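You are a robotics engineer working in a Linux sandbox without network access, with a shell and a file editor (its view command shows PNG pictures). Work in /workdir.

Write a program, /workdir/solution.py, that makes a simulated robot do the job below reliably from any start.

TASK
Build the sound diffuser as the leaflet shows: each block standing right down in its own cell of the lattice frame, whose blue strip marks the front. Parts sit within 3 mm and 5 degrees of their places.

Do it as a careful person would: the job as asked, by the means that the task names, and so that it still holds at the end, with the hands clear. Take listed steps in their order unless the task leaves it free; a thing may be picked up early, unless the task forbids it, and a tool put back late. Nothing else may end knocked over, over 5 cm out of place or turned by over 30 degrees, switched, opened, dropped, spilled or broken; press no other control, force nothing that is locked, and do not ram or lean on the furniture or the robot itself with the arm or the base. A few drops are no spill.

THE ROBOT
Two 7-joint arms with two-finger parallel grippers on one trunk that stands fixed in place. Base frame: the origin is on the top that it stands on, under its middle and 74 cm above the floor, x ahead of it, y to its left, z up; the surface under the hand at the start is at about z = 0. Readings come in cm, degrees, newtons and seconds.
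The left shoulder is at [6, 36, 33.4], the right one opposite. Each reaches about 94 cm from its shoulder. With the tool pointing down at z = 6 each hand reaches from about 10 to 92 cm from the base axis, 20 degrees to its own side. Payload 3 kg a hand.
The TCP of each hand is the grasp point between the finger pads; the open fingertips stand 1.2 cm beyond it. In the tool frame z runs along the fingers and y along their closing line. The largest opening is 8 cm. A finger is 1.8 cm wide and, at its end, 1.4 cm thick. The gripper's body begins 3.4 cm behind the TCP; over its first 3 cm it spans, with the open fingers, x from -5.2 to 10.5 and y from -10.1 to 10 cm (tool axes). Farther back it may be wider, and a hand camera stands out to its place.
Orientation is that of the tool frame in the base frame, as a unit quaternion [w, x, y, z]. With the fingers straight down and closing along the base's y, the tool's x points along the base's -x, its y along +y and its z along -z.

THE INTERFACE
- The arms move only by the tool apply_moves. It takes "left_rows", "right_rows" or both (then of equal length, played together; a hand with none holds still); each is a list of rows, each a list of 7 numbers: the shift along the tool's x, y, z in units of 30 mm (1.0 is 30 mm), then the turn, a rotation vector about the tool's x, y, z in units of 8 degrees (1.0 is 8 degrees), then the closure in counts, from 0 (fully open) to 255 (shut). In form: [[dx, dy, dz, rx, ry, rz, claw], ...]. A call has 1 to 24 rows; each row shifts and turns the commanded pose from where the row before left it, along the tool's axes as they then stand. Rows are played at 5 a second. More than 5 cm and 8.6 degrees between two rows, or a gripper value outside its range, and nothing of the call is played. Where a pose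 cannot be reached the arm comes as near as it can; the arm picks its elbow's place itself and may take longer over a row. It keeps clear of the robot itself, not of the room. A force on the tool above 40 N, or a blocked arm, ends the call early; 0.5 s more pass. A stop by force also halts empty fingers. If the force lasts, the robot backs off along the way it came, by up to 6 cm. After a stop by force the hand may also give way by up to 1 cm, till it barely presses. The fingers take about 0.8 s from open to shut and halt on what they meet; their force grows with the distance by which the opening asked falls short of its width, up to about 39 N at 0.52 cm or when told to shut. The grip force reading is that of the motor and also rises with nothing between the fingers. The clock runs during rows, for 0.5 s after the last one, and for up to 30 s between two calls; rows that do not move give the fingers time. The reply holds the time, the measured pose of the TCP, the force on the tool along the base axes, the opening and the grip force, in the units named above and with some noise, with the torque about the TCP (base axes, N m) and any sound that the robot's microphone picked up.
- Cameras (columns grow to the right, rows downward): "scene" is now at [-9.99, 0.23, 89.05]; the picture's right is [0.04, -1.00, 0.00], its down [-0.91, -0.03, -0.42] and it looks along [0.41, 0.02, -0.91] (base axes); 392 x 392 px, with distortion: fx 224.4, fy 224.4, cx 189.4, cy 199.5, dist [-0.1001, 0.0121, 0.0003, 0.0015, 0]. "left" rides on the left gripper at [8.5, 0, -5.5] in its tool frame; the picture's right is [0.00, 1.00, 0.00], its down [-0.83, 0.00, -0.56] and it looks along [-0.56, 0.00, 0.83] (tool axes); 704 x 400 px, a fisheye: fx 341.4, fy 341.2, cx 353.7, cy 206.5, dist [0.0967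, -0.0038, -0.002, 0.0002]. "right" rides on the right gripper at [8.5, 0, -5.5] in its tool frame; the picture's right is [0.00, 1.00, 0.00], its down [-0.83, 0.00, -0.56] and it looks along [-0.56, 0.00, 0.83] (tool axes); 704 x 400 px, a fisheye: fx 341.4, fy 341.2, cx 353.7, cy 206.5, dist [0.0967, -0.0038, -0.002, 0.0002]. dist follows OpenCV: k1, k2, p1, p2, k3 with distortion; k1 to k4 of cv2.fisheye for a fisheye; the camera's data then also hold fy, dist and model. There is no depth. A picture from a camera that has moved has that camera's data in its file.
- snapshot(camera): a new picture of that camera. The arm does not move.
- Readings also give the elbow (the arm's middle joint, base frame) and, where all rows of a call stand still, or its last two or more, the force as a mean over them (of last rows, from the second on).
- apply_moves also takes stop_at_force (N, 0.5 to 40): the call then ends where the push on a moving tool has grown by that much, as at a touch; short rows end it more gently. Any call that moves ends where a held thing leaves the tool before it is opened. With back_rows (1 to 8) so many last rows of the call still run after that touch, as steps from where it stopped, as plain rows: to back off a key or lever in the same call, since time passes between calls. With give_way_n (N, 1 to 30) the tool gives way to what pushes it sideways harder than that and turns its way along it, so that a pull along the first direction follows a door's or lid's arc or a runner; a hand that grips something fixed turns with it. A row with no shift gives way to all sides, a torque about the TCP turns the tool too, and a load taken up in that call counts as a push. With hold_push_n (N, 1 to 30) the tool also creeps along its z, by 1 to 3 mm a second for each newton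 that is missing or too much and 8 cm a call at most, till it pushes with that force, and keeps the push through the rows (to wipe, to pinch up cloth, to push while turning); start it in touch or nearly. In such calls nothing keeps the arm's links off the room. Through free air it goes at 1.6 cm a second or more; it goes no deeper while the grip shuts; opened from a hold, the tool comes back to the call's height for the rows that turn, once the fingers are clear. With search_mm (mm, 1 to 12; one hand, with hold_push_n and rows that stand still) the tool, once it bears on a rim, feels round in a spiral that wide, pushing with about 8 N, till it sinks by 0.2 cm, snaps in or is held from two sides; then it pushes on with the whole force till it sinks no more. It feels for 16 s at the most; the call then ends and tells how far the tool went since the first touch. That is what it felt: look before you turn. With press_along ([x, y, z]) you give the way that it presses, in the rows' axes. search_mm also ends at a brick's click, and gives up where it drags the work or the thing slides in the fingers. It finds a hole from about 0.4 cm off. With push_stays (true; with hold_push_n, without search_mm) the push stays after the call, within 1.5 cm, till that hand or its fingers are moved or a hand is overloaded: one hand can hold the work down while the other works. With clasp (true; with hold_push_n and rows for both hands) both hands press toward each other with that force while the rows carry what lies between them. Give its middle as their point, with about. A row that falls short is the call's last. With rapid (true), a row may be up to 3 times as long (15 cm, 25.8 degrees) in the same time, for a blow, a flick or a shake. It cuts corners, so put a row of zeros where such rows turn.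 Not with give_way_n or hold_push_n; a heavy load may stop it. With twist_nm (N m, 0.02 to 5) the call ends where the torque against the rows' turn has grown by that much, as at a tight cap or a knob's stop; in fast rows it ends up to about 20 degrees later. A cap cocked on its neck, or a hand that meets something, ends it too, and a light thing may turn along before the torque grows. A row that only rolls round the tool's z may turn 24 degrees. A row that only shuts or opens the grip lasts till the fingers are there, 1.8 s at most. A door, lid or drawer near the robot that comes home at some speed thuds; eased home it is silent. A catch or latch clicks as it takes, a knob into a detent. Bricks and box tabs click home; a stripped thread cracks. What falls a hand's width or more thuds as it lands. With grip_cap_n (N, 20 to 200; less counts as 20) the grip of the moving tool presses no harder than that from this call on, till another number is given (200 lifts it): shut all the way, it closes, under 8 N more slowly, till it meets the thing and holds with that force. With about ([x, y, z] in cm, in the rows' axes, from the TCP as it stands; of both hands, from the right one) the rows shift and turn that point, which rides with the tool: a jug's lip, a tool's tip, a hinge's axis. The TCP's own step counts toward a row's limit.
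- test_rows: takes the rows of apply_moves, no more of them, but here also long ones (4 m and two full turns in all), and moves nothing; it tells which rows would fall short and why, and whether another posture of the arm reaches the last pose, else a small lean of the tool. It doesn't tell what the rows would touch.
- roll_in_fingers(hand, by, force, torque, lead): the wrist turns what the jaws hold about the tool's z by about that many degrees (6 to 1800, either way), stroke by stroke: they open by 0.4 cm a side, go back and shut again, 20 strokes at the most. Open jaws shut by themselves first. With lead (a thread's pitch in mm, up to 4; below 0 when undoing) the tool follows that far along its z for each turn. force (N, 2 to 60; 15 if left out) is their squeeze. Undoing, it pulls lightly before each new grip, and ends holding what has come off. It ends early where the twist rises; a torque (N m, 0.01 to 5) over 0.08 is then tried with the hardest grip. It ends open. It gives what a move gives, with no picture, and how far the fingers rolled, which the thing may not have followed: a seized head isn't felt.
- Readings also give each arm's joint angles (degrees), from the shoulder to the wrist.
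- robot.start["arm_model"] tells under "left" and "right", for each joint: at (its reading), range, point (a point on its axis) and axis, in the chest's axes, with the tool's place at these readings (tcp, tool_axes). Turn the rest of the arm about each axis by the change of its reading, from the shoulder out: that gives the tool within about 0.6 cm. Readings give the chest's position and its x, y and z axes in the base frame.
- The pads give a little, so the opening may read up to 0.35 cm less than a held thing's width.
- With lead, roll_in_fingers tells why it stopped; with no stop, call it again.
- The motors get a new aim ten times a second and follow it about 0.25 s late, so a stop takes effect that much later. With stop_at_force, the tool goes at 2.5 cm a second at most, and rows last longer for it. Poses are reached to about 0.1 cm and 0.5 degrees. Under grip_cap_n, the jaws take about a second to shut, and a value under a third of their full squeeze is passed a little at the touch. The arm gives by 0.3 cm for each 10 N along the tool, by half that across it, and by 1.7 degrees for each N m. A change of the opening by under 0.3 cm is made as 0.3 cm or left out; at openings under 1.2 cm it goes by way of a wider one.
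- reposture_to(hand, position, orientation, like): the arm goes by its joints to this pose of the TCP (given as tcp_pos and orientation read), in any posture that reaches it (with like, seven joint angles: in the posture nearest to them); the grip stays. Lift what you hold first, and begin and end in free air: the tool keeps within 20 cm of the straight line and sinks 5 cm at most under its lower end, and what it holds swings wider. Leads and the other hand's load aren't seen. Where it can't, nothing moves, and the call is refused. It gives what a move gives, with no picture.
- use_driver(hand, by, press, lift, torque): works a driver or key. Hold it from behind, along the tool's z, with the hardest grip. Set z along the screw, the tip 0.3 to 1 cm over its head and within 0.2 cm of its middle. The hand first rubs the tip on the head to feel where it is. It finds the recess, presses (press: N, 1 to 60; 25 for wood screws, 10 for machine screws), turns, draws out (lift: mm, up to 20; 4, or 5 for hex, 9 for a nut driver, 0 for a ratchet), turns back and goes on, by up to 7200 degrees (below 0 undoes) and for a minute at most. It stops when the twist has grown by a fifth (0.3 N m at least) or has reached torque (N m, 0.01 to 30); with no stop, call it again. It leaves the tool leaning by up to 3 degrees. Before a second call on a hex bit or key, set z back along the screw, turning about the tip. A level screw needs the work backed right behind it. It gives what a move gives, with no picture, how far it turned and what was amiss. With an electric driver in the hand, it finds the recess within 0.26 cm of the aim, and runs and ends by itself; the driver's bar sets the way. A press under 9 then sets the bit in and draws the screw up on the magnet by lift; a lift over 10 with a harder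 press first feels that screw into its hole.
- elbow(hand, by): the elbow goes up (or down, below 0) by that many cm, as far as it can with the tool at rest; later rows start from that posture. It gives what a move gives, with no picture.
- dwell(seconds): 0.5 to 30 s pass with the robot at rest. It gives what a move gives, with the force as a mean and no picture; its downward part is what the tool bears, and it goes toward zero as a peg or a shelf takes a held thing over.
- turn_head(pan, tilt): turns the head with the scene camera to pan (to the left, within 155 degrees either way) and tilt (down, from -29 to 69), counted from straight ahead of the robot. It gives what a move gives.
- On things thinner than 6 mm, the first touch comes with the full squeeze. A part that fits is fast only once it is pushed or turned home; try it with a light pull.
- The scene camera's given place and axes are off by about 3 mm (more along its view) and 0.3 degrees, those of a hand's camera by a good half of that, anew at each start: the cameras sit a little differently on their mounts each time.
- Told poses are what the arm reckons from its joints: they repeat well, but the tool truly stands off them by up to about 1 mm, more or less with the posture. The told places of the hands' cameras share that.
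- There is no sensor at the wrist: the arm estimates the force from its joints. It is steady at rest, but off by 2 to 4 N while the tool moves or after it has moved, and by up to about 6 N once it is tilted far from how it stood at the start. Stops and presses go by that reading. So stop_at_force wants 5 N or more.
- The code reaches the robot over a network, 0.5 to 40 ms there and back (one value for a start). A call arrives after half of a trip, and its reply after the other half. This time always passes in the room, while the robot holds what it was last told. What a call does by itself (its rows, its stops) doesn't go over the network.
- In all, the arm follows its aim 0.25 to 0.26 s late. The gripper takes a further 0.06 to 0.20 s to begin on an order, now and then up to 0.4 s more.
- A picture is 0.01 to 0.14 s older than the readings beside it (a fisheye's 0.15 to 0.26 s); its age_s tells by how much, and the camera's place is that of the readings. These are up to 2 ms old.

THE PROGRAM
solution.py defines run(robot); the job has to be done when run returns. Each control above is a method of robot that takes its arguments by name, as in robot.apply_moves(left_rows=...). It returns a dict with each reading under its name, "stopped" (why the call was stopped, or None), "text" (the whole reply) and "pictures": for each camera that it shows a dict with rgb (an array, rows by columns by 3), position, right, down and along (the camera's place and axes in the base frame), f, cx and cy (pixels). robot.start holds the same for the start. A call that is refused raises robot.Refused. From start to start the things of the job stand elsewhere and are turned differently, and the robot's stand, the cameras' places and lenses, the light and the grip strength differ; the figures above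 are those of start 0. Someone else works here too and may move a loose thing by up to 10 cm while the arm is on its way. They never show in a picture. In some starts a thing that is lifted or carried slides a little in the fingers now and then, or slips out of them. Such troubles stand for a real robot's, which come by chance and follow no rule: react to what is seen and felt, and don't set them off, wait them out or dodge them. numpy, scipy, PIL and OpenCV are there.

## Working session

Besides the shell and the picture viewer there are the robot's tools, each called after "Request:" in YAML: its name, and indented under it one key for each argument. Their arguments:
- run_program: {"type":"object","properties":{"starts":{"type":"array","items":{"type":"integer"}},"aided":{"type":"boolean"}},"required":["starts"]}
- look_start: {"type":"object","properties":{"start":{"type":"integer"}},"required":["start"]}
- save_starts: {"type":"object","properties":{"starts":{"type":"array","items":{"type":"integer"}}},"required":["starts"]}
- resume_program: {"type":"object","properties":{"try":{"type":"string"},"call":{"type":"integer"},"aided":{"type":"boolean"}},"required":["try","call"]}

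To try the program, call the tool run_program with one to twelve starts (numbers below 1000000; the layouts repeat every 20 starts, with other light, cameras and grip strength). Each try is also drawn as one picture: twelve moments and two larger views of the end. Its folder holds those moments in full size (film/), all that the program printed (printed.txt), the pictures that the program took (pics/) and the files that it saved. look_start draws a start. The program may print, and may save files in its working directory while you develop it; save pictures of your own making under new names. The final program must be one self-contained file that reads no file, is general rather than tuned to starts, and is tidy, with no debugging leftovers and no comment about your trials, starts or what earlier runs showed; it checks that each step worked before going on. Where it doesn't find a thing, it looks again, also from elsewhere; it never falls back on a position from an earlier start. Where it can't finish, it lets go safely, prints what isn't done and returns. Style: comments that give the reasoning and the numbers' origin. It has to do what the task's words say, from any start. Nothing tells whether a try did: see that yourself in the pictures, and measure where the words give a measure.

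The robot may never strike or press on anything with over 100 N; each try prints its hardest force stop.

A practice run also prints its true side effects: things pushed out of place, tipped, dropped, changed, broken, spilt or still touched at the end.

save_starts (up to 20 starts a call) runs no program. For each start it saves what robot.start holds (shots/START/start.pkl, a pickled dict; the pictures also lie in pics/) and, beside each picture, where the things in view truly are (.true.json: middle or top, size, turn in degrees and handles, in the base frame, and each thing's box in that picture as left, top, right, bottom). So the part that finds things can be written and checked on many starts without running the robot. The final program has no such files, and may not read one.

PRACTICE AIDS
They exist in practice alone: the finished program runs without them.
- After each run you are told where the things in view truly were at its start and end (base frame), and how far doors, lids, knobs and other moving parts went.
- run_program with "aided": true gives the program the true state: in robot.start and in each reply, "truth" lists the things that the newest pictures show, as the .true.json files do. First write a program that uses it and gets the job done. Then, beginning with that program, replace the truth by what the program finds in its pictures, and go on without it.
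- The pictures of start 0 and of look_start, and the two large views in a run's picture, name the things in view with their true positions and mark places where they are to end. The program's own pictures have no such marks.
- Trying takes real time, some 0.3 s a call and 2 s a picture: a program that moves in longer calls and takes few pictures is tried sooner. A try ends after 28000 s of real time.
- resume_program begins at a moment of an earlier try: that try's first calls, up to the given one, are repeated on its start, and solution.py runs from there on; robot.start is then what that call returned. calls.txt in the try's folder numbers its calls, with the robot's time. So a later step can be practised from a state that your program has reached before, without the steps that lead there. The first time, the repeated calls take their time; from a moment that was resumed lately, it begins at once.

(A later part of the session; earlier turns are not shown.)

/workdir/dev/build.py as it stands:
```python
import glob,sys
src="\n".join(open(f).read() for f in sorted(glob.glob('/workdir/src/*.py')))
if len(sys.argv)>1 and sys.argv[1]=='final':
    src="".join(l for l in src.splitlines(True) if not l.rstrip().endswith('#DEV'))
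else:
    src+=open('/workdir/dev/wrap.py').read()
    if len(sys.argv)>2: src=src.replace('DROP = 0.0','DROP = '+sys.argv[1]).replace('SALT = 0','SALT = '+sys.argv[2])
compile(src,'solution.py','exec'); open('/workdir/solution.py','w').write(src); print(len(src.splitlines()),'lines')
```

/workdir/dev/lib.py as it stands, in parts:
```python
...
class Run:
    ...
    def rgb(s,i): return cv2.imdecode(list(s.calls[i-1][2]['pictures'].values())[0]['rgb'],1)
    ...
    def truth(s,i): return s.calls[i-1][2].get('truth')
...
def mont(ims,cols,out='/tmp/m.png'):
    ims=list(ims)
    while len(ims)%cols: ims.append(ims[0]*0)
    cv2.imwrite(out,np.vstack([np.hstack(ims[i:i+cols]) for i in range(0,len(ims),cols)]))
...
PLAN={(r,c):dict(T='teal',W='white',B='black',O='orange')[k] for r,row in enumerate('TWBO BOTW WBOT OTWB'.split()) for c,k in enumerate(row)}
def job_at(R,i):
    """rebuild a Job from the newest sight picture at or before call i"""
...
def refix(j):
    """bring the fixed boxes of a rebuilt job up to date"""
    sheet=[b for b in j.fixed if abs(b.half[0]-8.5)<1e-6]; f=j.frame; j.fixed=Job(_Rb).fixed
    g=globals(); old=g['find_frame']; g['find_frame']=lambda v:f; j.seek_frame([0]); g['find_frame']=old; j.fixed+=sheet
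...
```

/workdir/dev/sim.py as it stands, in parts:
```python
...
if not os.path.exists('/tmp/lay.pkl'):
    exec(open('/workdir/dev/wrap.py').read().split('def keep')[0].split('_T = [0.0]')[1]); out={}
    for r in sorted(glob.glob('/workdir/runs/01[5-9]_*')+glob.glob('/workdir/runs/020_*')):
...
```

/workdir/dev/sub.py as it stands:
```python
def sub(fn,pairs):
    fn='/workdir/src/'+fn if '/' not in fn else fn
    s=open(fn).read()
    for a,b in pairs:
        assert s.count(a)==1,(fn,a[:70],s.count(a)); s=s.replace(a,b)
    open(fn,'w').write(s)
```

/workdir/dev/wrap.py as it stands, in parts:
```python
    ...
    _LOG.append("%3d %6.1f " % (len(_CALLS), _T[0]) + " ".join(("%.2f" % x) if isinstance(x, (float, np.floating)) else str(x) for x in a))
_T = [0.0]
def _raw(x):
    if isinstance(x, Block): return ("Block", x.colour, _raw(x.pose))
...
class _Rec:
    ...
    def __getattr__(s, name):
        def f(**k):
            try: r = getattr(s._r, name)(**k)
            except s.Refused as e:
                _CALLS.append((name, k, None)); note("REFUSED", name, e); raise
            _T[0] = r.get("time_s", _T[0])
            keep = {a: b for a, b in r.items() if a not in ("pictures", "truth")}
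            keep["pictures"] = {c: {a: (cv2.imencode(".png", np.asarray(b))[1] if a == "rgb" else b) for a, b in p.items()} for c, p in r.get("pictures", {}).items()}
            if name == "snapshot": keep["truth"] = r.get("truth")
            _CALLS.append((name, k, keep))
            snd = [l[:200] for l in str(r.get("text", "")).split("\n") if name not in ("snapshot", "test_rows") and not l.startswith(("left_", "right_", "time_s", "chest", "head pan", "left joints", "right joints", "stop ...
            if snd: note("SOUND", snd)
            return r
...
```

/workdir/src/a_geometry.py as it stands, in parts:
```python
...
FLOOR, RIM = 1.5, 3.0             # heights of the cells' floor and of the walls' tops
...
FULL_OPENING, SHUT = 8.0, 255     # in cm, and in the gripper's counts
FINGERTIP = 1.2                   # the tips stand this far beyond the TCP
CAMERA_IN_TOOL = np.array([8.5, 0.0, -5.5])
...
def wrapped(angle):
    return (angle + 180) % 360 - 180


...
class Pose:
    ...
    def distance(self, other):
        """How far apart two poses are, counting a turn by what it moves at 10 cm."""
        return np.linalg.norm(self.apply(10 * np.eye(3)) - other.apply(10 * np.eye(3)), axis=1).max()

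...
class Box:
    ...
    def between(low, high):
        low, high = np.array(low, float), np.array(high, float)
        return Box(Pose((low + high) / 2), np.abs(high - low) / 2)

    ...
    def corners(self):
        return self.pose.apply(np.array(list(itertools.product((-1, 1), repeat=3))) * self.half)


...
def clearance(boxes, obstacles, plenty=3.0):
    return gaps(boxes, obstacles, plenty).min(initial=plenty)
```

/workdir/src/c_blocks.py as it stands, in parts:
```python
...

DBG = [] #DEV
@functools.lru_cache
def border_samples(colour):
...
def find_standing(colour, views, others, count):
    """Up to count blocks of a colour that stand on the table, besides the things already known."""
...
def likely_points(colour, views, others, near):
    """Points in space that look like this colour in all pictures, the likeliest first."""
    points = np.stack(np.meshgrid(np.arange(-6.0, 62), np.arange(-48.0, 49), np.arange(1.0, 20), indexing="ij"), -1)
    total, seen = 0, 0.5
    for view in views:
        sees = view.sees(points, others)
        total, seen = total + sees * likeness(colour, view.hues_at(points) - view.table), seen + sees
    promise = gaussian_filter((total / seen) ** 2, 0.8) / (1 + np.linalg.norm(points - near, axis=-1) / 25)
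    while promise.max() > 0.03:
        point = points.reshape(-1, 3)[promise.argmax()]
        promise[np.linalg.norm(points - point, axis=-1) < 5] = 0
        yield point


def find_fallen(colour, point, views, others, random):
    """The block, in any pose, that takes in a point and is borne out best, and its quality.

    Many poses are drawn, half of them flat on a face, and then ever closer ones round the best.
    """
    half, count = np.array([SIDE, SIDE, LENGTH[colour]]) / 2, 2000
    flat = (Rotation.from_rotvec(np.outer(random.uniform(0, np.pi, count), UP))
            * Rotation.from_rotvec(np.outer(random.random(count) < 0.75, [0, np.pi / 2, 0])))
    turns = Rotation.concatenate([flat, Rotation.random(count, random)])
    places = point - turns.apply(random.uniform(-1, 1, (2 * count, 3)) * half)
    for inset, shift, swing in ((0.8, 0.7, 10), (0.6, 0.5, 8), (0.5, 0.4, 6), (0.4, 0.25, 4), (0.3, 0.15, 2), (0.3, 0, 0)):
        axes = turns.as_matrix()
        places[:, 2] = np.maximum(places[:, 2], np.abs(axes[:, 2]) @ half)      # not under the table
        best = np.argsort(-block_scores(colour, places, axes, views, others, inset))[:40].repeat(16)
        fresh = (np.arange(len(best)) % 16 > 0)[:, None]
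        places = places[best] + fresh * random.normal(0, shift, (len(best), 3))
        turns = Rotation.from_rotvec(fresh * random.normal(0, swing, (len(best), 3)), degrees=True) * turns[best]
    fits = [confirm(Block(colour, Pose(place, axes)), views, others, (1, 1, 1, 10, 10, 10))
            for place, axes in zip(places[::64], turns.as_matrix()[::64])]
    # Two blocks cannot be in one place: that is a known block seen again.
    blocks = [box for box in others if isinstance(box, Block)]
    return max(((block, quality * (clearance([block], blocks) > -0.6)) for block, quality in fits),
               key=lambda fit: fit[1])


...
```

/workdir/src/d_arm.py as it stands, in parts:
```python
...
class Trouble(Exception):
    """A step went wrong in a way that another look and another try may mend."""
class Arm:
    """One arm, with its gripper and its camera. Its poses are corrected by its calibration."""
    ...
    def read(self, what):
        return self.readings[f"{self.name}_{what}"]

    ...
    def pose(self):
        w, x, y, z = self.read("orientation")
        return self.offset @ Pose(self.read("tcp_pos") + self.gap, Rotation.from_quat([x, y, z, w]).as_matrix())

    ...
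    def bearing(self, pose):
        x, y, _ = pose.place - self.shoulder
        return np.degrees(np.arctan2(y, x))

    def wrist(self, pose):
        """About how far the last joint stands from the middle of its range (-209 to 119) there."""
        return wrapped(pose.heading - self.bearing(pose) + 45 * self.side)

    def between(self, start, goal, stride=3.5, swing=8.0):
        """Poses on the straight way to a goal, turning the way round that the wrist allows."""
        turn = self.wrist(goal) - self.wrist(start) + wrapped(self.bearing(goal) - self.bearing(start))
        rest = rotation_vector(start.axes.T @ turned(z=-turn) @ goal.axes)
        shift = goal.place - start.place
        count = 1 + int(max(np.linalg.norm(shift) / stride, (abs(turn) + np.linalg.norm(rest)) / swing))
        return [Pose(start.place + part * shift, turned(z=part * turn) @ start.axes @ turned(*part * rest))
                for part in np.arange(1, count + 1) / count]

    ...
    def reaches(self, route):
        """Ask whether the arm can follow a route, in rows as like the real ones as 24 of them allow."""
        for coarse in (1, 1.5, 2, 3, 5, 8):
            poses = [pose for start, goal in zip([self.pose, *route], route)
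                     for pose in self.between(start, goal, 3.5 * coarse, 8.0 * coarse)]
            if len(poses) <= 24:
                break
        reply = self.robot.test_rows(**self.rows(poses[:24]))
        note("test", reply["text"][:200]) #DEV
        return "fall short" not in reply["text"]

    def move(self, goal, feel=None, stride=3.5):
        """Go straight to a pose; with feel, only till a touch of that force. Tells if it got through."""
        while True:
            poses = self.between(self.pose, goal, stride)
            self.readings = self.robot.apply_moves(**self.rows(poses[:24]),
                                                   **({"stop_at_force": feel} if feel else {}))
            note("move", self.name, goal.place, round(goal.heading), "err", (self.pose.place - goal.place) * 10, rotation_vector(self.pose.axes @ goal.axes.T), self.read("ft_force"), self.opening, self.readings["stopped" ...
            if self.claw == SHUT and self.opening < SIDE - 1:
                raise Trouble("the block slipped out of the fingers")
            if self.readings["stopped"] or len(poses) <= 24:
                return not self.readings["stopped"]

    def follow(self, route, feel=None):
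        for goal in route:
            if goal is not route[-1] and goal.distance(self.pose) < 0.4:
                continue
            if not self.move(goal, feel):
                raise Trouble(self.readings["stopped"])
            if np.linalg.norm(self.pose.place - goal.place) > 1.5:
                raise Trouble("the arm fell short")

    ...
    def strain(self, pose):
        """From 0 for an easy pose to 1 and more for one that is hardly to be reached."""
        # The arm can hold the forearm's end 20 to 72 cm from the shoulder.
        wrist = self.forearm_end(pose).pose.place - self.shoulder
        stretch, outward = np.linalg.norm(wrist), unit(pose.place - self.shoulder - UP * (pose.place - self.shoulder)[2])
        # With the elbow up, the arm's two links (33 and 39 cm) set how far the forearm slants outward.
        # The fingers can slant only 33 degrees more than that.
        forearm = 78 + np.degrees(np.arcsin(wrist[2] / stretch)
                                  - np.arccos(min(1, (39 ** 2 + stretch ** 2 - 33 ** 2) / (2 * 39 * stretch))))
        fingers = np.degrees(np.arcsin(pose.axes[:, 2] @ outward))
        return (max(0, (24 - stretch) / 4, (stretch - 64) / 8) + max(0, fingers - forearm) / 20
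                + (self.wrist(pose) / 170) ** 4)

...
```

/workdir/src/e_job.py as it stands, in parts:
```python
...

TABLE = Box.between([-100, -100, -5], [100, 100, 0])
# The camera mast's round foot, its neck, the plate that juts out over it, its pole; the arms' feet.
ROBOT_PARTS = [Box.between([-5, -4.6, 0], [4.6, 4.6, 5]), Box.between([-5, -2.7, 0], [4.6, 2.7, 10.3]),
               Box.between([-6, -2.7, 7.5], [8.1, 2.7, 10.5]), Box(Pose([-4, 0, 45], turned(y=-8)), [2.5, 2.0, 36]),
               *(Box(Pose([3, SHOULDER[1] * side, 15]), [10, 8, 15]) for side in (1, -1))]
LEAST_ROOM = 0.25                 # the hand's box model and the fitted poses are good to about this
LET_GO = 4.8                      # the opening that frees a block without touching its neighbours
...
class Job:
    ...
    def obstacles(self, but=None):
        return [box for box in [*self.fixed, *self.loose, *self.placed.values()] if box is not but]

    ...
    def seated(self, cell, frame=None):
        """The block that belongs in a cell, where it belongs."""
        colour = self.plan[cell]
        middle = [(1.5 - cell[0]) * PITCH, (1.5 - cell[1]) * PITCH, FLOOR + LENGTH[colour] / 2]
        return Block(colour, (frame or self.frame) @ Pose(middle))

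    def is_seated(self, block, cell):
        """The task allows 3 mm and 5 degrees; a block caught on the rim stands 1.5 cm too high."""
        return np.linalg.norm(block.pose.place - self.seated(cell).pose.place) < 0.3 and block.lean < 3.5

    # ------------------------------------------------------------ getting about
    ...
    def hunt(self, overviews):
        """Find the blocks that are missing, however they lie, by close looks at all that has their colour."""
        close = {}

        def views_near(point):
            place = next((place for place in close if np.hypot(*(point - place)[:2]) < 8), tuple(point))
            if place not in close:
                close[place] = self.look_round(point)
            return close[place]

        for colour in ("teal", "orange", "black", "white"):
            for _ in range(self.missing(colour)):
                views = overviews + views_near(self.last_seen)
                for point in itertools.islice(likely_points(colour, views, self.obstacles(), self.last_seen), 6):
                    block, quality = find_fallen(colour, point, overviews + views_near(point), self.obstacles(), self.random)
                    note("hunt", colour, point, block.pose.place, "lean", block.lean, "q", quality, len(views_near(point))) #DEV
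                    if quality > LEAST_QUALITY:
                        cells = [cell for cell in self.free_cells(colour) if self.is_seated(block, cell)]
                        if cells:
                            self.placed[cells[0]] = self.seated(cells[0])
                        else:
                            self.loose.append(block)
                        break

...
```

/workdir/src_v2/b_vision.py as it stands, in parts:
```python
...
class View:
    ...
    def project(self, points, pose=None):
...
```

```bash
cd /workdir && grep -n "hunt\|TROUBLE\|gone\|UPSET\|loose" runs/024_start16/notes.txt | cut -c1-170 | head -70
```

```text
51: 74   91.7 loose [('t', [34.1, -13.4], 0.74), ('t', [33.7, 18.2], 0.69), ('t', [34.1, 24.3], 0.48), ('t', [33.9, -24.3], 0.69), ('o', [27.2, -13.2], 0.77), ('o', [26.5
143:164  229.6 TROUBLE the block slipped out of the fingers
157:185  253.0 gone orange [ 27.33 -24.1    3.57] 0.00
169:202  272.2 hunt orange [25. 31.  5.] [24.05 31.83  2.  ] lean 89.81 q 0.87 3
170:202  272.2 hunt orange [25. 31.  7.] [24.29 31.8   3.29] lean 85.55 q 0.00 3
171:202  272.2 hunt orange [27. 19.  9.] [26.41 18.8   3.97] lean 3.22 q 0.00 3
183:219  320.6 hunt orange [ 1. 15. 19.] [-4.28 13.23 19.43] lean 88.33 q 0.12 3
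184:219  320.6 hunt orange [ 1. 20. 19.] [-4.41 19.67 23.61] lean 24.60 q 0.08 3
185:219  320.6 hunt orange [-2. 18. 15.] [-5.18 20.54 17.75] lean 67.48 q 0.11 3
186:219  320.6 hunt orange [-2. 13. 15.] [-4.2  13.14 19.63] lean 35.70 q 0.11 3
313:345  535.4 TROUBLE the block slipped out of the fingers
355:398  576.0 hunt orange [22. 32. 10.] [20.71 32.68  3.43] lean 0.86 q 0.71 2
356:398  576.0 hunt orange [22. 32. 10.] [21.22 32.5   3.65] lean 7.13 q 0.00 2
384:429  604.6 hunt orange [ 4. 20. 19.] [-0.95 18.67 16.66] lean 88.27 q 0.07 2
385:429  604.6 hunt orange [ 1. 17. 16.] [-1.54 19.33 16.11] lean 21.74 q 0.09 2
386:429  604.6 hunt orange [-2. 20. 13.] [-3.67 19.18 13.71] lean 17.93 q 0.09 2
398:446  640.0 hunt orange [27. 19.  9.] [26.47 18.92  4.11] lean 3.33 q 0.00 3
399:446  640.0 hunt orange [ 1. 23. 16.] [-4.27 20.49 15.09] lean 86.62 q 0.07 2
512:556  830.8 TROUBLE no orange block can be taken
536:593  874.9 hunt orange [28.  1. 10.] [27.86  0.36  5.2 ] lean 1.42 q 0.00 3
537:593  874.9 hunt orange [32.  5. 10.] [32.24  4.09  5.15] lean 5.59 q 0.00 3
551:612  926.4 hunt orange [24.  9. 10.] [23.11  9.27  5.09] lean 6.36 q 0.00 3
554:614  941.6 hunt orange [-1.  9. 14.] [-0.99  9.88 13.71] lean 69.94 q 0.30 0
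575:628  982.7 TROUBLE the fingers did not close on the block
595:657 1018.9 hunt orange [-1.  9. 15.] [-3.01  9.31 11.6 ] lean 82.34 q 0.28 1
596:657 1018.9 hunt orange [-4. 13. 15.] [-2.08  9.6  12.58] lean 84.15 q 0.26 1
597:657 1018.9 hunt orange [-5.  9. 12.] [-4.62  6.69  9.93] lean 82.19 q 0.33 1
625:678 1076.4 TROUBLE the fingers did not close on the block
640:700 1104.5 hunt orange [-5.  9. 11.] [-5.61  6.38  8.89] lean 84.19 q 0.32 0
659:709 1141.8 TROUBLE the arm fell short
690:738 1185.3 TROUBLE the arm fell short
702:757 1208.0 gone orange [-5.63  6.4   8.88] 0.28
704:758 1210.5 hunt orange [-6.  7.  9.] [-7.88  5.21  6.51] lean 77.02 q 0.37 0
737:784 1330.6 TROUBLE the block is not where it was
750:804 1357.7 hunt orange [-6.  7.  9.] [-6.48  6.49  7.97] lean 89.14 q 0.37 0
787:831 1420.8 TROUBLE the arm fell short
827:871 1473.0 TROUBLE the block is not where it was
840:891 1497.1 hunt orange [-6.  7.  9.] [-6.75  6.2   7.66] lean 82.23 q 0.35 0
881:925 1590.7 TROUBLE the block is not where it was
894:945 1616.4 hunt orange [-6.  7.  9.] [-6.15  6.3   8.31] lean 83.59 q 0.33 0
915:959 1671.6 TROUBLE the block is not where it was
928:979 1699.0 hunt orange [-6.  7.  9.] [-6.52  6.5   7.94] lean 88.24 q 0.38 0
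```

```bash
cd /workdir && python3 - <<'E'
import re,glob,numpy as np
rows=[]
for f in glob.glob('runs/02[0-4]*/notes.txt')+glob.glob('runs/019*/notes.txt'):
    for l in open(f):
        if ' move ' in l and l.rstrip().endswith('None'):
            m=re.findall(r'\[([^\]]*)\]',l)
            e=np.array(m[1].split(),float)/10; r=np.array(m[2].split(),float)
            rows.append((np.linalg.norm(e),np.linalg.norm(r),f[5:-10],l[:60].strip()))
print(len(rows))
for k in (0,1):
    for r in sorted(rows,key=lambda r:-r[k])[:8]: print('%.2f %.1f'%r[:2],*r[2:])
    print()
E
cat runs/024_start13/printed.txt | head -5 | cut -c1-300; ls runs/024_start13/pics | tail -3
```

```text
5649
14.67 0.0 024_start16 832 1421.5 move right [ 3.6   6.24 33.  ] -121 err [   0.2
14.58 39.9 020_start10 291  404.8 move left [36.7  39.39 16.53] 30 err [ -56.94 -13
9.96 0.0 019_start16 770  639.9 move right [11.33 -5.18  1.2 ] 4 err [ 0.93  2.28
8.77 52.9 024_start16 830 1419.7 move right [-3.05  8.52 16.  ] -89 err [ 83.01 -2
8.47 53.4 024_start16 708 1140.6 move right [-2.03  8.31 16.  ] -89 err [ 79.95 -2
8.46 53.4 024_start16 737 1184.2 move right [-2.05  8.32 16.  ] -89 err [ 79.67 -2
8.45 54.0 024_start16 951 1661.1 move right [-2.73  6.43 16.  ] -90 err [ 81.6  -2
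7.95 31.7 024_start16 667 1063.0 move right [-7.86  9.43 30.  ] -105 err [ 76.03 -

3.80 90.7 020_start12 782 1102.6 move right [21.7  18.36 37.01] -150 err [-31.89
1.70 58.7 020_start12 564  770.4 move left [42.73 38.61 10.49] -30 err [16.93  0.8
2.41 57.3 020_start11 262  364.3 move left [30.    0.   18.01] 0 err [-22.5   -8.6
8.45 54.0 024_start16 951 1661.1 move right [-2.73  6.43 16.  ] -90 err [ 81.6  -2
8.47 53.4 024_start16 708 1140.6 move right [-2.03  8.31 16.  ] -89 err [ 79.95 -2
8.46 53.4 024_start16 737 1184.2 move right [-2.05  8.32 16.  ] -89 err [ 79.67 -2
8.77 52.9 024_start16 830 1419.7 move right [-3.05  8.52 16.  ] -89 err [ 83.01 -2
7.30 50.5 024_start16 205  307.1 move left [-0.83 13.17 34.11] 45 err [ 69.48 -22.

231_right.png
243_right.json
243_right.png
```

```bash
cd /workdir && sed -n '171,183p' runs/024_start16/notes.txt | cut -c1-210; echo; grep -B4 -A3 "^782 " runs/020_start12/notes.txt | cut -c1-210; echo; grep -B4 -A3 "^262 " runs/020_start11/notes.txt | cut -c1-210; echo;  grep -B4 -A3 "^291 " runs/020_start10/notes.txt | cut -c1-210; python3 - <<'E'
import re,glob,numpy as np
rows=[]
for f in glob.glob('runs/024*/notes.txt'):
    if 'start16' in f: continue
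    for l in open(f):
        if ' move ' in l and l.rstrip().endswith('None'):
            m=re.findall(r'\[([^\]]*)\]',l)
            e=np.array(m[1].split(),float)/10; r=np.array(m[2].split(),float)
            rows.append((np.linalg.norm(e),np.linalg.norm(r),f[5:-10],l[:60].strip()))
for k in (0,1):
    for r in sorted(rows,key=lambda r:-r[k])[:3]: print('%.2f %.1f'%r[:2],*r[2:])
E
```

```text
202  272.2 hunt orange [27. 19.  9.] [26.41 18.8   3.97] lean 3.22 q 0.00 3
203  301.8 repose left [58.6, -10.7, 1.4, 126.8, -11.9, 86.1, -26.6] None
204  301.8 test every row is in reach
205  307.1 move left [-0.83 13.17 34.11] 45 err [ 69.48 -22.23   0.66] [-3.35  1.12 50.36] [0.0, -0.1, -0.6] 4.77 None
206  309.1 move left [-0.83 13.17 34.11] 45 err [-0.54 -0.8   0.8 ] [0.09 0.25 0.14] [0.1, -1.0, 0.1] 4.77 None
207  309.8 move left [-0.83 13.17 34.11] 45 err [ 0.46  0.2  -0.1 ] [ 0.1  -0.36  0.28] [-1.6, -2.0, -0.2] 4.77 None
210  310.9 test every row is in reach
211  313.9 move left [ 2.83 13.17 34.11] 135 err [-0.26  0.07 -0.11] [-0.25  0.21  0.09] [-1.0, 0.6, 0.1] 4.77 None
212  314.7 move left [ 2.83 13.17 34.11] 135 err [-0.26  0.07 -0.31] [-0.24  0.19 -0.17] [-1.2, 0.6, 0.0] 4.77 None
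215  315.8 test every row is in reach
216  318.8 move left [ 2.83 16.83 34.11] -135 err [-0.06 -0.05 -0.25] [-0.1  -0.45  0.12] [-1.1, -0.8, -0.5] 4.77 None
217  319.5 move left [ 2.83 16.83 34.11] -135 err [ 0.24 -0.35  0.75] [0.41 0.14 0.08] [-1.7, -0.1, -0.6] 4.77 None
219  320.6 hunt orange [ 1. 15. 19.] [-4.28 13.23 19.43] lean 88.33 q 0.12 3

780 1094.5 test every row is in reach
780 1094.5 aside [21.  18.   3.5] 0 -150 48 failed 0
781 1097.2 SOUND ['hardest press of base, trunk or arm so far: 44 N']
781 1097.2 move right [13.47 23.52 37.01] -10 err [ 0.2  -0.44  0.69] [0. 0. 0.] [2.2, -1.2, -5.9] 3.77 None
782 1102.6 SOUND ['hardest press of base, trunk or arm so far: 44 N']
782 1102.6 move right [21.7  18.36 37.01] -150 err [-31.89  20.7    0.17] [ -7.58 -36.37 -82.72] [-0.2, 0.1, -0.8] 3.77 None
783 1106.1 SOUND ['hardest press of base, trunk or arm so far: 44 N']
783 1106.1 move right [21.7  18.36 37.01] -150 err [-0.26 -0.36  0.02] [-0.07  0.19  0.31] [1.7, -1.8, -4.4] 3.77 None
784 1108.4 SOUND ['hardest press of base, trunk or arm so far: 44 N']

259  356.9 test left hand would fall short: row 4, 5, 6, 7, 8, 9, 10, 11, 12, 13, 14, 15, 16, 17, 18, 19 (row 4: joint 4 at its end (1 is at the shoulder); short by 5.8 cm and 0.0 degrees; another posture of th
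260  356.9 test every row is in reach
260  356.9 aside [42.   39.    2.25] 0 0 60 failed 0
261  359.0 move left [21.98 -3.37 18.01] 160 err [ 0.18 -0.27 -0.54] [0. 0. 0.] [0.1, -1.8, -0.5] 3.74 None
262  364.3 move left [30.    0.   18.01] 0 err [-22.5   -8.69   0.13] [ -7.97 -15.28 -54.67] [1.2, -1.5, 0.4] 3.74 None
263  366.7 move left [30.    0.   18.01] 0 err [ 0.75 -0.42  0.02] [-0.    0.    0.31] [-0.5, -0.4, 0.3] 3.74 None
264  369.6 move left [42.78 39.05 18.01] 0 err [-0.35  0.37 -1.13] [-0.27  0.1   0.07] [-0.3, -3.4, -0.4] 3.74 None
265  370.9 move left [42.78 39.05  6.01] 0 err [ 0.75  0.24 -0.63] [ 0.18 -0.16 -0.06] [1.8, 0.1, 1.8] 3.74 None

288  397.8 move left [ 11.82 -20.09   7.02] -123 err [ 0.48 -0.67 -0.2 ] [ 0.1   0.05 -0.03] [1.1, 0.2, -1.6] 3.78 None
289  397.8 test every row is in reach
289  397.8 aside [36.   39.    2.25] 0 30 60 failed 0
290  399.4 move left [ 11.86 -20.16  16.53] -123 err [-0.61  0.28 -0.78] [ 0.08 -0.08  0.11] [1.2, -0.7, -0.8] 3.78 None
291  404.8 move left [36.7  39.39 16.53] 30 err [ -56.94 -134.22   -0.44] [  4.65 -20.05 -34.13] [-0.2, -1.5, -0.6] 3.78 None
292  406.7 move left [36.7  39.39 16.53] 30 err [ 0.06  0.14 -0.56] [-0.09 -0.21 -0.14] [-0.1, -1.8, 0.6] 3.78 None
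293  407.8 move left [36.7  39.39  6.03] 30 err [ 0.06 -0.64  0.04] [-0.08  0.32 -0.11] [-0.7, -1.0, -0.8] 3.78 None
295  408.9 measure  [-0.35  0.02  1.13] chg [-0.7   0.12  0.39] [ 0.02 -0.45  0.02] 0.88
0.63 6.9 024_start17 443  624.0 move left [23.68 16.22 40.08] 90 err [ 2.73 -5.7
0.56 1.2 024_start15 598  880.6 move left [32.6   0.24 15.97] 179 err [ 0.29  3.3
0.49 1.0 024_start15 429  617.6 move left [41.53  4.48 13.56] -90 err [-0.41  3.2
0.63 6.9 024_start17 443  624.0 move left [23.68 16.22 40.08] 90 err [ 2.73 -5.7
0.22 1.3 024_start14 641  920.9 move right [41.53 -4.38 16.13] -1 err [-0.33  1.0
0.42 1.2 024_start19 522  815.7 move left [23.06 -3.78 16.03] -180 err [-0.27  2.
```

```bash
cd /workdir && cp -r src src_v3 && python3 - <<'E'
exec(open('/workdir/dev/sub.py').read())
sub('d_arm.py',[
('''        turn = self.wrist(goal) - self.wrist(start) + wrapped(self.bearing(goal) - self.bearing(start))
''','''        turn = self.wrist(goal) - self.wrist(start) + wrapped(self.bearing(goal) - self.bearing(start))
        if abs(wrapped(turn)) < 20:       # the wrist's place is known no better than that
            turn = wrapped(turn)
'''),
('''        while True:
            poses = self.between(self.pose, goal, stride)
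''','''        for _ in range(len(self.between(self.pose, goal, stride)) // MOST_ROWS + 2):
            poses = self.between(self.pose, goal, stride)
'''),
('''self.robot.apply_moves(**self.rows(poses[:24]),''','''self.robot.apply_moves(**self.rows(poses[:MOST_ROWS]),'''),
('''            if self.readings["stopped"] or len(poses) <= 24:
                return not self.readings["stopped"]
''','''            if self.readings["stopped"] or len(poses) <= MOST_ROWS:
                return not self.readings["stopped"]
        raise Trouble("the arm fell short")
'''),
('''            if len(poses) <= 24:
                break
        reply = self.robot.test_rows(**self.rows(poses[:24]))''','''            if len(poses) <= MOST_ROWS:
                break
        reply = self.robot.test_rows(**self.rows(poses[:MOST_ROWS]))'''),
('''in rows as like the real ones as 24 of them allow."""''','''in rows as like the real ones as one call allows."""'''),
('''            if np.linalg.norm(self.pose.place - goal.place) > 1.5:''','''            if goal.distance(self.pose) > 2:'''),
('''        return (max(0, (24 - stretch) / 4, (stretch - 64) / 8) + max(0, fingers - forearm) / 20
                + (self.wrist(pose) / 170) ** 4)''','''        twist = abs(self.wrist(pose))     # its range is 164 either way
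        return (max(0, (24 - stretch) / 4, (stretch - 64) / 8) + max(0, fingers - forearm) / 20
                + (twist / 170) ** 4 + max(0, twist - 166) / 5)'''),
])
sub('a_geometry.py',[('''FINGERTIP = 1.2 ''','''MOST_ROWS = 24                    # of one call
FINGERTIP = 1.2 ''')])
sub('c_blocks.py',[
('''    total, seen = 0, 0.5
    for view in views:
        sees = view.sees(points, others)
''','''    alike = [box for box in others if isinstance(box, Block) and box.colour == colour]
    total, seen = 0, 0.5
    for view in views:
        # A line of sight tells nothing if it goes on to a known block of that colour, or past the
        # table's edge to the floor, which may be of any colour.
        eye = view.pose.place
        behind = eye + (points - eye) * eye[2] / np.maximum(eye[2] - points[..., 2:], 1)
        sees = view.sees(points, others) & view.sees(behind, alike, 0.3) & (behind[..., 0] > TABLE_EDGE)
'''),
('''    # Two blocks cannot be in one place: that is a known block seen again.
    blocks = [box for box in others if isinstance(box, Block)]
    return max(((block, quality * (clearance([block], blocks) > -0.6)) for block, quality in fits),
               key=lambda fit: fit[1])
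''','''    # A block cannot be where another is, nor float in the air.
    blocks = [box for box in others if isinstance(box, Block)]
    return max(((block, quality * (clearance([block], blocks) > -0.6) * (clearance([block], [TABLE, *others]) < 0.6))
                for block, quality in fits), key=lambda fit: fit[1])
'''),
])
sub('e_job.py',[
('''TABLE = Box.between([-100, -100, -5], [100, 100, 0])
''',''),
('''                for point in itertools.islice(likely_points(colour, views, self.obstacles(), self.last_seen), 6):
                    block, quality''','''                upright = [block.pose.place for block in find_standing(colour, overviews, self.obstacles(), 1)]
                likely = itertools.islice(likely_points(colour, views, self.obstacles(), self.last_seen), 6)
                for point in itertools.chain(upright, likely):
                    block, quality'''),
])
sub('c_blocks.py',[('''DBG = [] #DEV
''','''TABLE = Box.between([-100, -100, -5], [100, 100, 0])
TABLE_EDGE = -9.0                 # the table ends behind the robot's foot, at about this x


DBG = [] #DEV
''')])
sub('/workdir/dev/wrap.py',[('''        def f(**k):
''','''        def f(**k):
            if len(_CALLS) > 2000 or _tm.time() - _T0 > 2400: raise RuntimeError("dev limit")
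'''),('''_T = [0.0]
''','''_T0 = _tm.time()
_T = [0.0]
''')])
E
cat > /tmp/t1.py <<'E'
exec(open('/workdir/dev/lib.py').read())
R=Run('024_start16')
print([ (i,R.calls[i-1][1]['camera'][0],R.view(i).pose.place.round().tolist()) for i in R.snaps if 556<i<600])
ims=[]
for i in [i for i in R.snaps if 556<i<600 and R.view(i).pose.place[2]>40][:4]:
    v=R.view(i); im=R.rgb(i)[...,::-1].copy()
    for x,c in ((-6,(0,255,0)),(-9,(255,0,0)),(-12,(0,0,255))):
        p=v.project(np.array([[x,y,0] for y in np.arange(-60,61,2.)])); cv2.polylines(im,[p.astype(np.int32)],False,c,1)
    ims.append(im)
mont(ims,2)
E
python3 /tmp/t1.py
```

```text
[(560, 'r', [30.0, -8.0, 43.0]), (565, 'r', [30.0, -26.0, 43.0]), (570, 'l', [30.0, 8.0, 43.0]), (575, 'l', [30.0, 26.0, 43.0]), (583, 'l', [28.0, -10.0, 29.0]), (588, 'l', [38.0, 0.0, 29.0]), (593, 'l', [28.0, 10.0, 29.0])]
```

View /tmp/m.png

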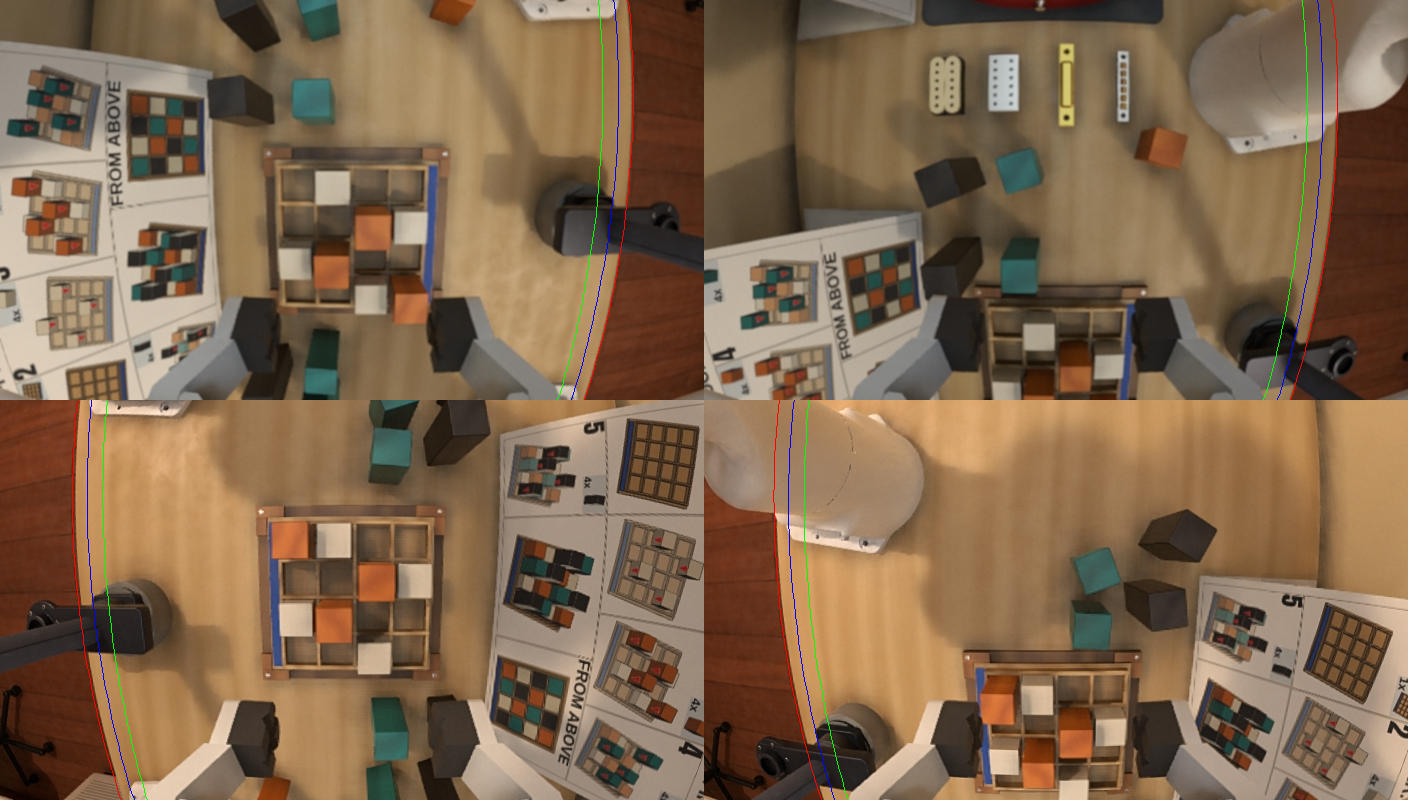

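```bash
cd /workdir && sed -i 's/^TABLE_EDGE = -9.0 .*/TABLE_EDGE = -8.0                 # the table ends some 12 cm behind the robot'"'"'s middle/' src/c_blocks.py && cat > /tmp/t2.py <<'E'
exec(open('/workdir/dev/lib.py').read())
R=Run('024_start16')
j,b=job_at(R,556); refix(j)
j.placed={c:j.seated(c) for c in j.placed}
for x in [x for x in j.loose if x.colour=='orange']: print('loose orange',x.pose.place); 
j.loose=[x for x in j.loose if x.colour!='orange']
for c in PLAN:
    if PLAN[c]=='orange' and any(t['name'].startswith('orange') and np.linalg.norm(j.seated(c).pose.place-t['centre'])<1 for t in R.truth(570)): j.placed[c]=j.seated(c)
print(len(j.placed),len(j.loose))
over=[R.view(i) for i in (560,565,570,575)]; close=[R.view(i) for i in (583,588,593)]
t=time.time(); print([(b.pose.place,b.q) for b in find_standing('orange',over,j.obstacles(),1)],time.time()-t)
t=time.time(); P=list(itertools.islice(likely_points('orange',over+close,j.obstacles(),np.array([28,0,5.])),6)); print(P,time.time()-t)
t=time.time(); b,q=find_fallen('orange',P[0],over,j.obstacles(),j.random); print(b.pose.place,b.lean,q,time.time()-t)
for col in ('white','teal','black'):
    print(col,[(b.pose.place,b.q) for b in find_standing(col,over,j.obstacles(),1)],list(itertools.islice(likely_points(col,over+close,j.obstacles(),np.array([28,0,5.])),6)))
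E
python3 /tmp/t2.py; ls dev
```

```text
loose orange [20.72 32.77  3.5 ]
7 8
[(array([ 17.98, -26.85,   3.52]), np.float64(0.6411825804924209))] 1.8136167526245117
[array([ 18., -27.,   1.]), array([ 18., -26.,   6.]), array([51.,  8.,  6.]), array([57., -3., 19.]), array([ 22., -27.,  17.]), array([ 51., -11.,   6.])] 7.722274541854858
[ 18.   -26.85   3.55] 0.6693025385577869 0.627889222830046 3.7331111431121826
white [] [array([48., -2.,  6.]), array([51., -3., 10.]), array([49., 12.,  5.]), array([52., 11., 10.]), array([52.,  0., 14.]), array([53., 10., 15.])]
teal [] [array([52.,  3.,  9.]), array([51.,  7.,  6.]), array([20., -1.,  2.]), array([21.,  4.,  5.]), array([49., -9.,  4.]), array([ 52., -11.,   8.])]
black [] [array([31., -1.,  5.]), array([27.,  6.,  5.]), array([ 9.,  0., 12.]), array([ 2., -4.,  7.]), array([50., -9.,  6.]), array([50.,  3.,  5.])]
base.py
build.py
buildx.py
cam.py
chk.py
exp1.py
exp2.py
exp3.py
f1.py
h1.py
h2.py
h3.py
h4.py
kin.py
layouts.py
lg.sh
lib.py
mont.py
plan.py
res.py
show.py
sim.py
sub.py
t1.py
t2.py
t3.py
t4.py
t5.py
t6.py
t7.py
t8.py
t9.py
u1.py
u2.py
wrap.py
```

```bash
cd /workdir && python3 - <<'E'
exec(open('/workdir/dev/sub.py').read())
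sub('c_blocks.py',[
('''    alike = [box for box in others if isinstance(box, Block) and box.colour == colour]
''','''    backdrops = [box for box in others
                 if (box.colour == colour if isinstance(box, Block) else box.corners()[:, 2].max() > RIM + 1)]
'''),
('''        # A line of sight tells nothing if it goes on to a known block of that colour, or past the
        # table's edge to the floor, which may be of any colour.
''','''        # A line of sight tells nothing if it goes on to a known block of that colour, or to what may
        # be of any colour: the leaflet, the robot, the floor beyond the table's edge.
'''),
('view.sees(behind, alike, 0.3)','view.sees(behind, backdrops, 0.3)'),
])
sub('e_job.py',[
('''        """The task allows 3 mm and 5 degrees; a block caught on the rim stands 1.5 cm too high."""
        return np.linalg.norm(block.pose.place - self.seated(cell).pose.place) < 0.3 and block.lean < 3.5
''','''        """The cell itself keeps a block within 1 mm of its place; one caught on the rim is 1.5 cm too high."""
        miss = block.pose.place - self.seated(cell).pose.place
        return np.hypot(*miss[:2]) < 0.45 and abs(miss[2]) < 0.3 and block.lean < 3.5
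'''),
])
E
python3 /tmp/t2.py; python3 dev/build.py
```

```text
loose orange [20.72 32.77  3.5 ]
7 8
[(array([ 17.98, -26.85,   3.52]), np.float64(0.6411825804924209))] 2.082698345184326
[array([ 18., -27.,   1.]), array([ 19., -26.,   6.]), array([ 20., -27.,  11.]), array([ 22., -27.,  16.]), array([28.,  2., 10.]), array([ 21., -22.,   9.])] 8.288344860076904
[ 18.   -26.85   3.55] 0.6693025385577869 0.627889222830046 3.441030502319336
white [] [array([ 37., -33.,   3.]), array([ 35., -33.,   9.]), array([ 34., -31.,  17.]), array([ 6., 27.,  1.]), array([  6., -27.,   1.]), array([ 23., -34.,   9.])]
teal [] [array([20., -1.,  2.]), array([21.,  4.,  5.]), array([24.,  1., 19.]), array([22.,  1.,  9.]), array([20., -6.,  2.]), array([23.,  5., 13.])]
black [] [array([31., -1.,  5.]), array([27.,  6.,  5.]), array([26., -2.,  5.]), array([ 42., -17.,   1.]), array([ 40., -19.,   9.]), array([35.,  2.,  5.])]
1610 lines
```

Request:
run_program:
  starts: [13,16,10,11]
  aided: true

```text
start 13: the program ran to its end; ended at 1064 s after 688 calls; force stops 0; side effects: none; picture: runs/025_start13/film.png
truly, at the start (base frame, cm): white block middle [17.7, 24.2, 2.3], turned -61.0 degrees; white block middle [15.7, 11.4, 2.3], turned -66.0 degrees; white block middle [17.6, -4.3, 2.3], turned -115.0 degrees; white block middle [20.7, -13.6, 2.3], turned -76.0 degrees; orange block middle [31.0, 24.5, 3.5], turned -82.0 degrees; orange block middle [31.7, 18.4, 3.5], turned -91.0 degrees; orange block middle [31.8, -13.1, 3.5], turned -97.0 degrees; orange block middle [31.6, -21.2, 3.5], turned -94.0 degrees; teal block middle [38.1, 29.7, 4.8], turned -102.0 degrees; teal block middle [39.9, 18.6, 4.8], turned -92.0 degrees; teal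 block middle [39.6, -13.9, 4.8], turned -80.0 degrees; teal block middle [43.7, -19.9, 4.8], turned -86.0 degrees; black block middle [46.4, 26.9, 6.0], turned -81.0 degrees; black block middle [46.1, 19.6, 6.0], turned -91.0 degrees; black block middle [46.4, -13.1, 6.0], turned -100.0 degrees; black block middle [41.4, -26.1, 6.0], turned -62.0 degrees
truly, at the end (base frame, cm): white block middle [37.3, -4.1, 3.8], turned -90.0 degrees; white block middle [28.5, 0.3, 3.8], turned -90.0 degrees; white block middle [41.6, 4.7, 3.8], turned 180.0 degrees; white block middle [32.8, 9.1, 3.8], turned 0.0 degrees; orange block middle [32.8, 0.3, 5.0], turned 0.0 degrees; orange block middle [41.6, -4.2, 5.0], turned -180.0 degrees; orange block middle [28.5, 9.0, 5.0], turned 0.0 degrees; orange block middle [37.3, 4.6, 5.0], turned 90.0 degrees; teal block middle [41.6, 9.1, 6.3], turned 0.0 degrees; teal block middle [28.4, 4.7, 6.3], turned 180.0 degrees; teal block middle [32.8, -4.2, 6.3], turned -90.0 degrees; teal block middle [37.3, 0.3, 6.3], turned -91.0 degrees; black block middle [41.7, 0.3, 7.5], turned 0.0 degrees; black block middle [32.8, 4.7, 7.5], turned 0.0 degrees; black block middle [37.3, 9.1, 7.5], turned 0.0 degrees; black block middle [28.5, -4.1, 7.5], turned 90.0 degrees
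cpu 198 robot 1064 calls 688 troubles 0 drops 0 slid 0

start 16: the program ran to its end; ended at 1683 s after 1116 calls; force stops 0; side effects: df teal1 is still touched; picture: runs/025_start16/film.png
truly, at the start (base frame, cm): white block middle [18.8, 25.4, 2.3], turned -107.0 degrees; white block middle [12.8, 5.5, 2.3], turned -54.0 degrees; white block middle [8.2, -5.3, 2.3], turned -86.0 degrees; white block middle [21.4, -18.7, 2.3], turned -92.0 degrees; orange block middle [26.4, 25.1, 3.5], turned -80.0 degrees; orange block middle [26.5, 18.9, 3.5], turned -100.0 degrees; orange block middle [27.2, -13.1, 3.5], turned -88.0 degrees; orange block middle [27.4, -24.1, 3.5], turned -105.0 degrees; teal block middle [34.2, 24.3, 4.8], turned -70.0 degrees; teal block middle [33.7, 18.2, 4.8], turned -94.0 degrees; teal block middle [34.1, -13.3, 4.8], turned -89.0 degrees; teal block middle [34.0, -24.2, 4.8], turned -73.0 degrees; black block middle [42.9, 27.9, 6.0], turned -120.0 degrees; black block middle [40.7, 20.8, 6.0], turned -83.0 degrees; black block middle [41.8, -13.3, 6.0], turned -86.0 degrees; black block middle [41.5, -23.2, 6.0], turned -70.0 degrees
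truly, at the end (base frame, cm): white block middle [36.6, 4.7, 3.8], turned 180.0 degrees; white block middle [27.8, 9.1, 3.8], turned -180.0 degrees; white block middle [32.1, -4.1, 3.8], turned 90.0 degrees; white block middle [23.3, 0.3, 3.8], turned 0.0 degrees; orange block middle [23.4, 9.1, 5.0], turned 0.0 degrees; orange block middle [27.8, 0.3, 5.0], turned -89.0 degrees; orange block middle [32.1, 4.7, 5.0], turned 90.0 degrees; orange block middle [36.5, -4.1, 5.0], turned -90.0 degrees; teal block middle [27.8, -4.1, 6.3], turned -90.0 degrees; teal block middle [39.0, 39.0, 19.5], turned 30.0 degrees; teal block middle [23.4, 4.7, 6.3], turned 0.0 degrees; teal block middle [36.6, 9.1, 6.3], turned 0.0 degrees; black block middle [6.1, -14.8, 6.0], turned -120.0 degrees; black block middle [41.0, 19.4, 6.0], turned -61.0 degrees; black block middle [41.8, -13.3, 6.0], turned -86.0 degrees; black block middle [41.5, -23.2, 6.0], turned -70.0 degrees
                     ^^^^^^^^^^^^^^^^^^^^^^^^^^^^^^^^^^^^^^^^^^^^
  File "solution.py", line 1570, in f
    if len(_CALLS) > 2000 or _tm.time() - _T0 > 2400: raise RuntimeError("dev limit")
                                                      ^^^^^^^^^^^^^^^^^^^^^^^^^^^^^^^
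RuntimeError: dev limit

cpu 306 robot 1682 calls 1116 troubles 6 drops 0 slid 0

start 10: the program ran to its end; ended at 1133 s after 713 calls; force stops 0; side effects: none; picture: runs/025_start10/film.png
truly, at the start (base frame, cm): white block middle [22.2, 28.6, 2.3], turned -106.0 degrees; white block middle [14.9, 16.6, 2.3], turned -73.0 degrees; white block middle [21.0, -13.9, 2.3], turned -89.0 degrees; white block middle [11.9, -17.2, 2.3], turned -106.0 degrees; orange block middle [29.7, 24.5, 3.5], turned -100.0 degrees; orange block middle [26.0, 18.4, 3.5], turned -83.0 degrees; orange block middle [28.7, -13.0, 3.5], turned -89.0 degrees; orange block middle [27.9, -19.3, 3.5], turned -80.0 degrees; teal block middle [36.3, 24.7, 4.8], turned -96.0 degrees; teal block middle [34.3, 18.1, 4.8], turned -92.0 degrees; teal block middle [34.9, -13.3, 4.8], turned -80.0 degrees; teal block middle [35.0, -23.2, 4.8], turned -89.0 degrees; black block middle [42.5, 27.8, 6.0], turned -72.0 degrees; black block middle [40.4, 18.7, 6.0], turned -76.0 degrees; black block middle [42.9, -12.9, 6.0], turned 32.0 degrees; black block middle [45.8, -22.2, 6.0], turned -116.0 degrees
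truly, at the end (base frame, cm): white block middle [32.2, -4.1, 3.8], turned -180.0 degrees; white block middle [23.4, 0.3, 3.8], turned 0.0 degrees; white block middle [27.8, 9.1, 3.8], turned 0.0 degrees; white block middle [36.6, 4.7, 3.8], turned -90.0 degrees; orange block middle [32.3, 4.7, 5.0], turned -90.0 degrees; orange block middle [23.4, 9.1, 5.0], turned 90.0 degrees; orange block middle [36.6, -4.1, 5.0], turned -90.0 degrees; orange block middle [27.8, 0.4, 5.0], turned 180.0 degrees; teal block middle [27.8, -4.1, 6.3], turned -180.0 degrees; teal block middle [32.2, 0.4, 6.3], turned -180.0 degrees; teal block middle [23.5, 4.8, 6.3], turned 0.0 degrees; teal block middle [36.6, 9.2, 6.3], turned -180.0 degrees; black block middle [36.6, 0.3, 7.5], turned 0.0 degrees; black block middle [23.5, -4.0, 7.5], turned 0.0 degrees; black block middle [32.2, 9.1, 7.5], turned -180.0 degrees; black block middle [27.8, 4.7, 7.5], turned 0.0 degrees
cpu 210 robot 1132 calls 713 troubles 1 drops 0 slid 0

start 11: the program ran to its end; ended at 1078 s after 696 calls; force stops 0; side effects: none; picture: runs/025_start11/film.png
truly, at the start (base frame, cm): white block middle [18.5, 16.7, 2.3], turned -77.0 degrees; white block middle [15.4, 8.9, 2.3], turned -78.0 degrees; white block middle [19.3, -16.7, 2.3], turned -76.0 degrees; white block middle [23.2, -26.4, 2.3], turned -108.0 degrees; orange block middle [33.0, 18.9, 3.5], turned -94.0 degrees; orange block middle [32.0, 13.2, 3.5], turned -85.0 degrees; orange block middle [30.6, -17.7, 3.5], turned -83.0 degrees; orange block middle [31.6, -26.8, 3.5], turned 152.0 degrees; teal block middle [45.5, 21.9, 4.8], turned -89.0 degrees; teal block middle [38.7, 15.2, 4.8], turned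 -88.0 degrees; teal block middle [41.4, -18.8, 4.8], turned -93.0 degrees; teal block middle [42.2, -25.3, 4.8], turned -112.0 degrees; black block middle [34.7, 26.5, 6.0], turned -117.0 degrees; black block middle [45.3, 12.5, 6.0], turned -102.0 degrees; black block middle [47.9, -17.6, 6.0], turned -86.0 degrees; black block middle [54.0, -22.4, 6.0], turned -96.0 degrees
truly, at the end (base frame, cm): white block middle [41.6, -0.3, 3.8], turned -90.0 degrees; white block middle [28.3, -4.7, 3.8], turned -90.0 degrees; white block middle [32.8, 4.1, 3.8], turned 0.0 degrees; white block middle [37.2, -9.1, 3.8], turned 0.0 degrees; orange block middle [41.5, -9.1, 5.0], turned -180.0 degrees; orange block middle [37.2, -0.3, 5.0], turned 180.0 degrees; orange block middle [28.4, 4.1, 5.0], turned -90.0 degrees; orange block middle [32.8, -4.7, 5.0], turned 90.0 degrees; teal block middle [37.2, -4.7, 6.3], turned -90.0 degrees; teal block middle [28.4, -0.2, 6.3], turned -180.0 degrees; teal block middle [41.6, 4.1, 6.3], turned 0.0 degrees; teal block middle [32.8, -9.1, 6.3], turned -89.0 degrees; black block middle [37.2, 4.1, 7.5], turned -90.0 degrees; black block middle [32.8, -0.3, 7.5], turned 180.0 degrees; black block middle [28.3, -9.1, 7.5], turned -180.0 degrees; black block middle [41.6, -4.7, 7.5], turned -180.0 degrees
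cpu 203 robot 1078 calls 696 troubles 0 drops 0 slid 0
```

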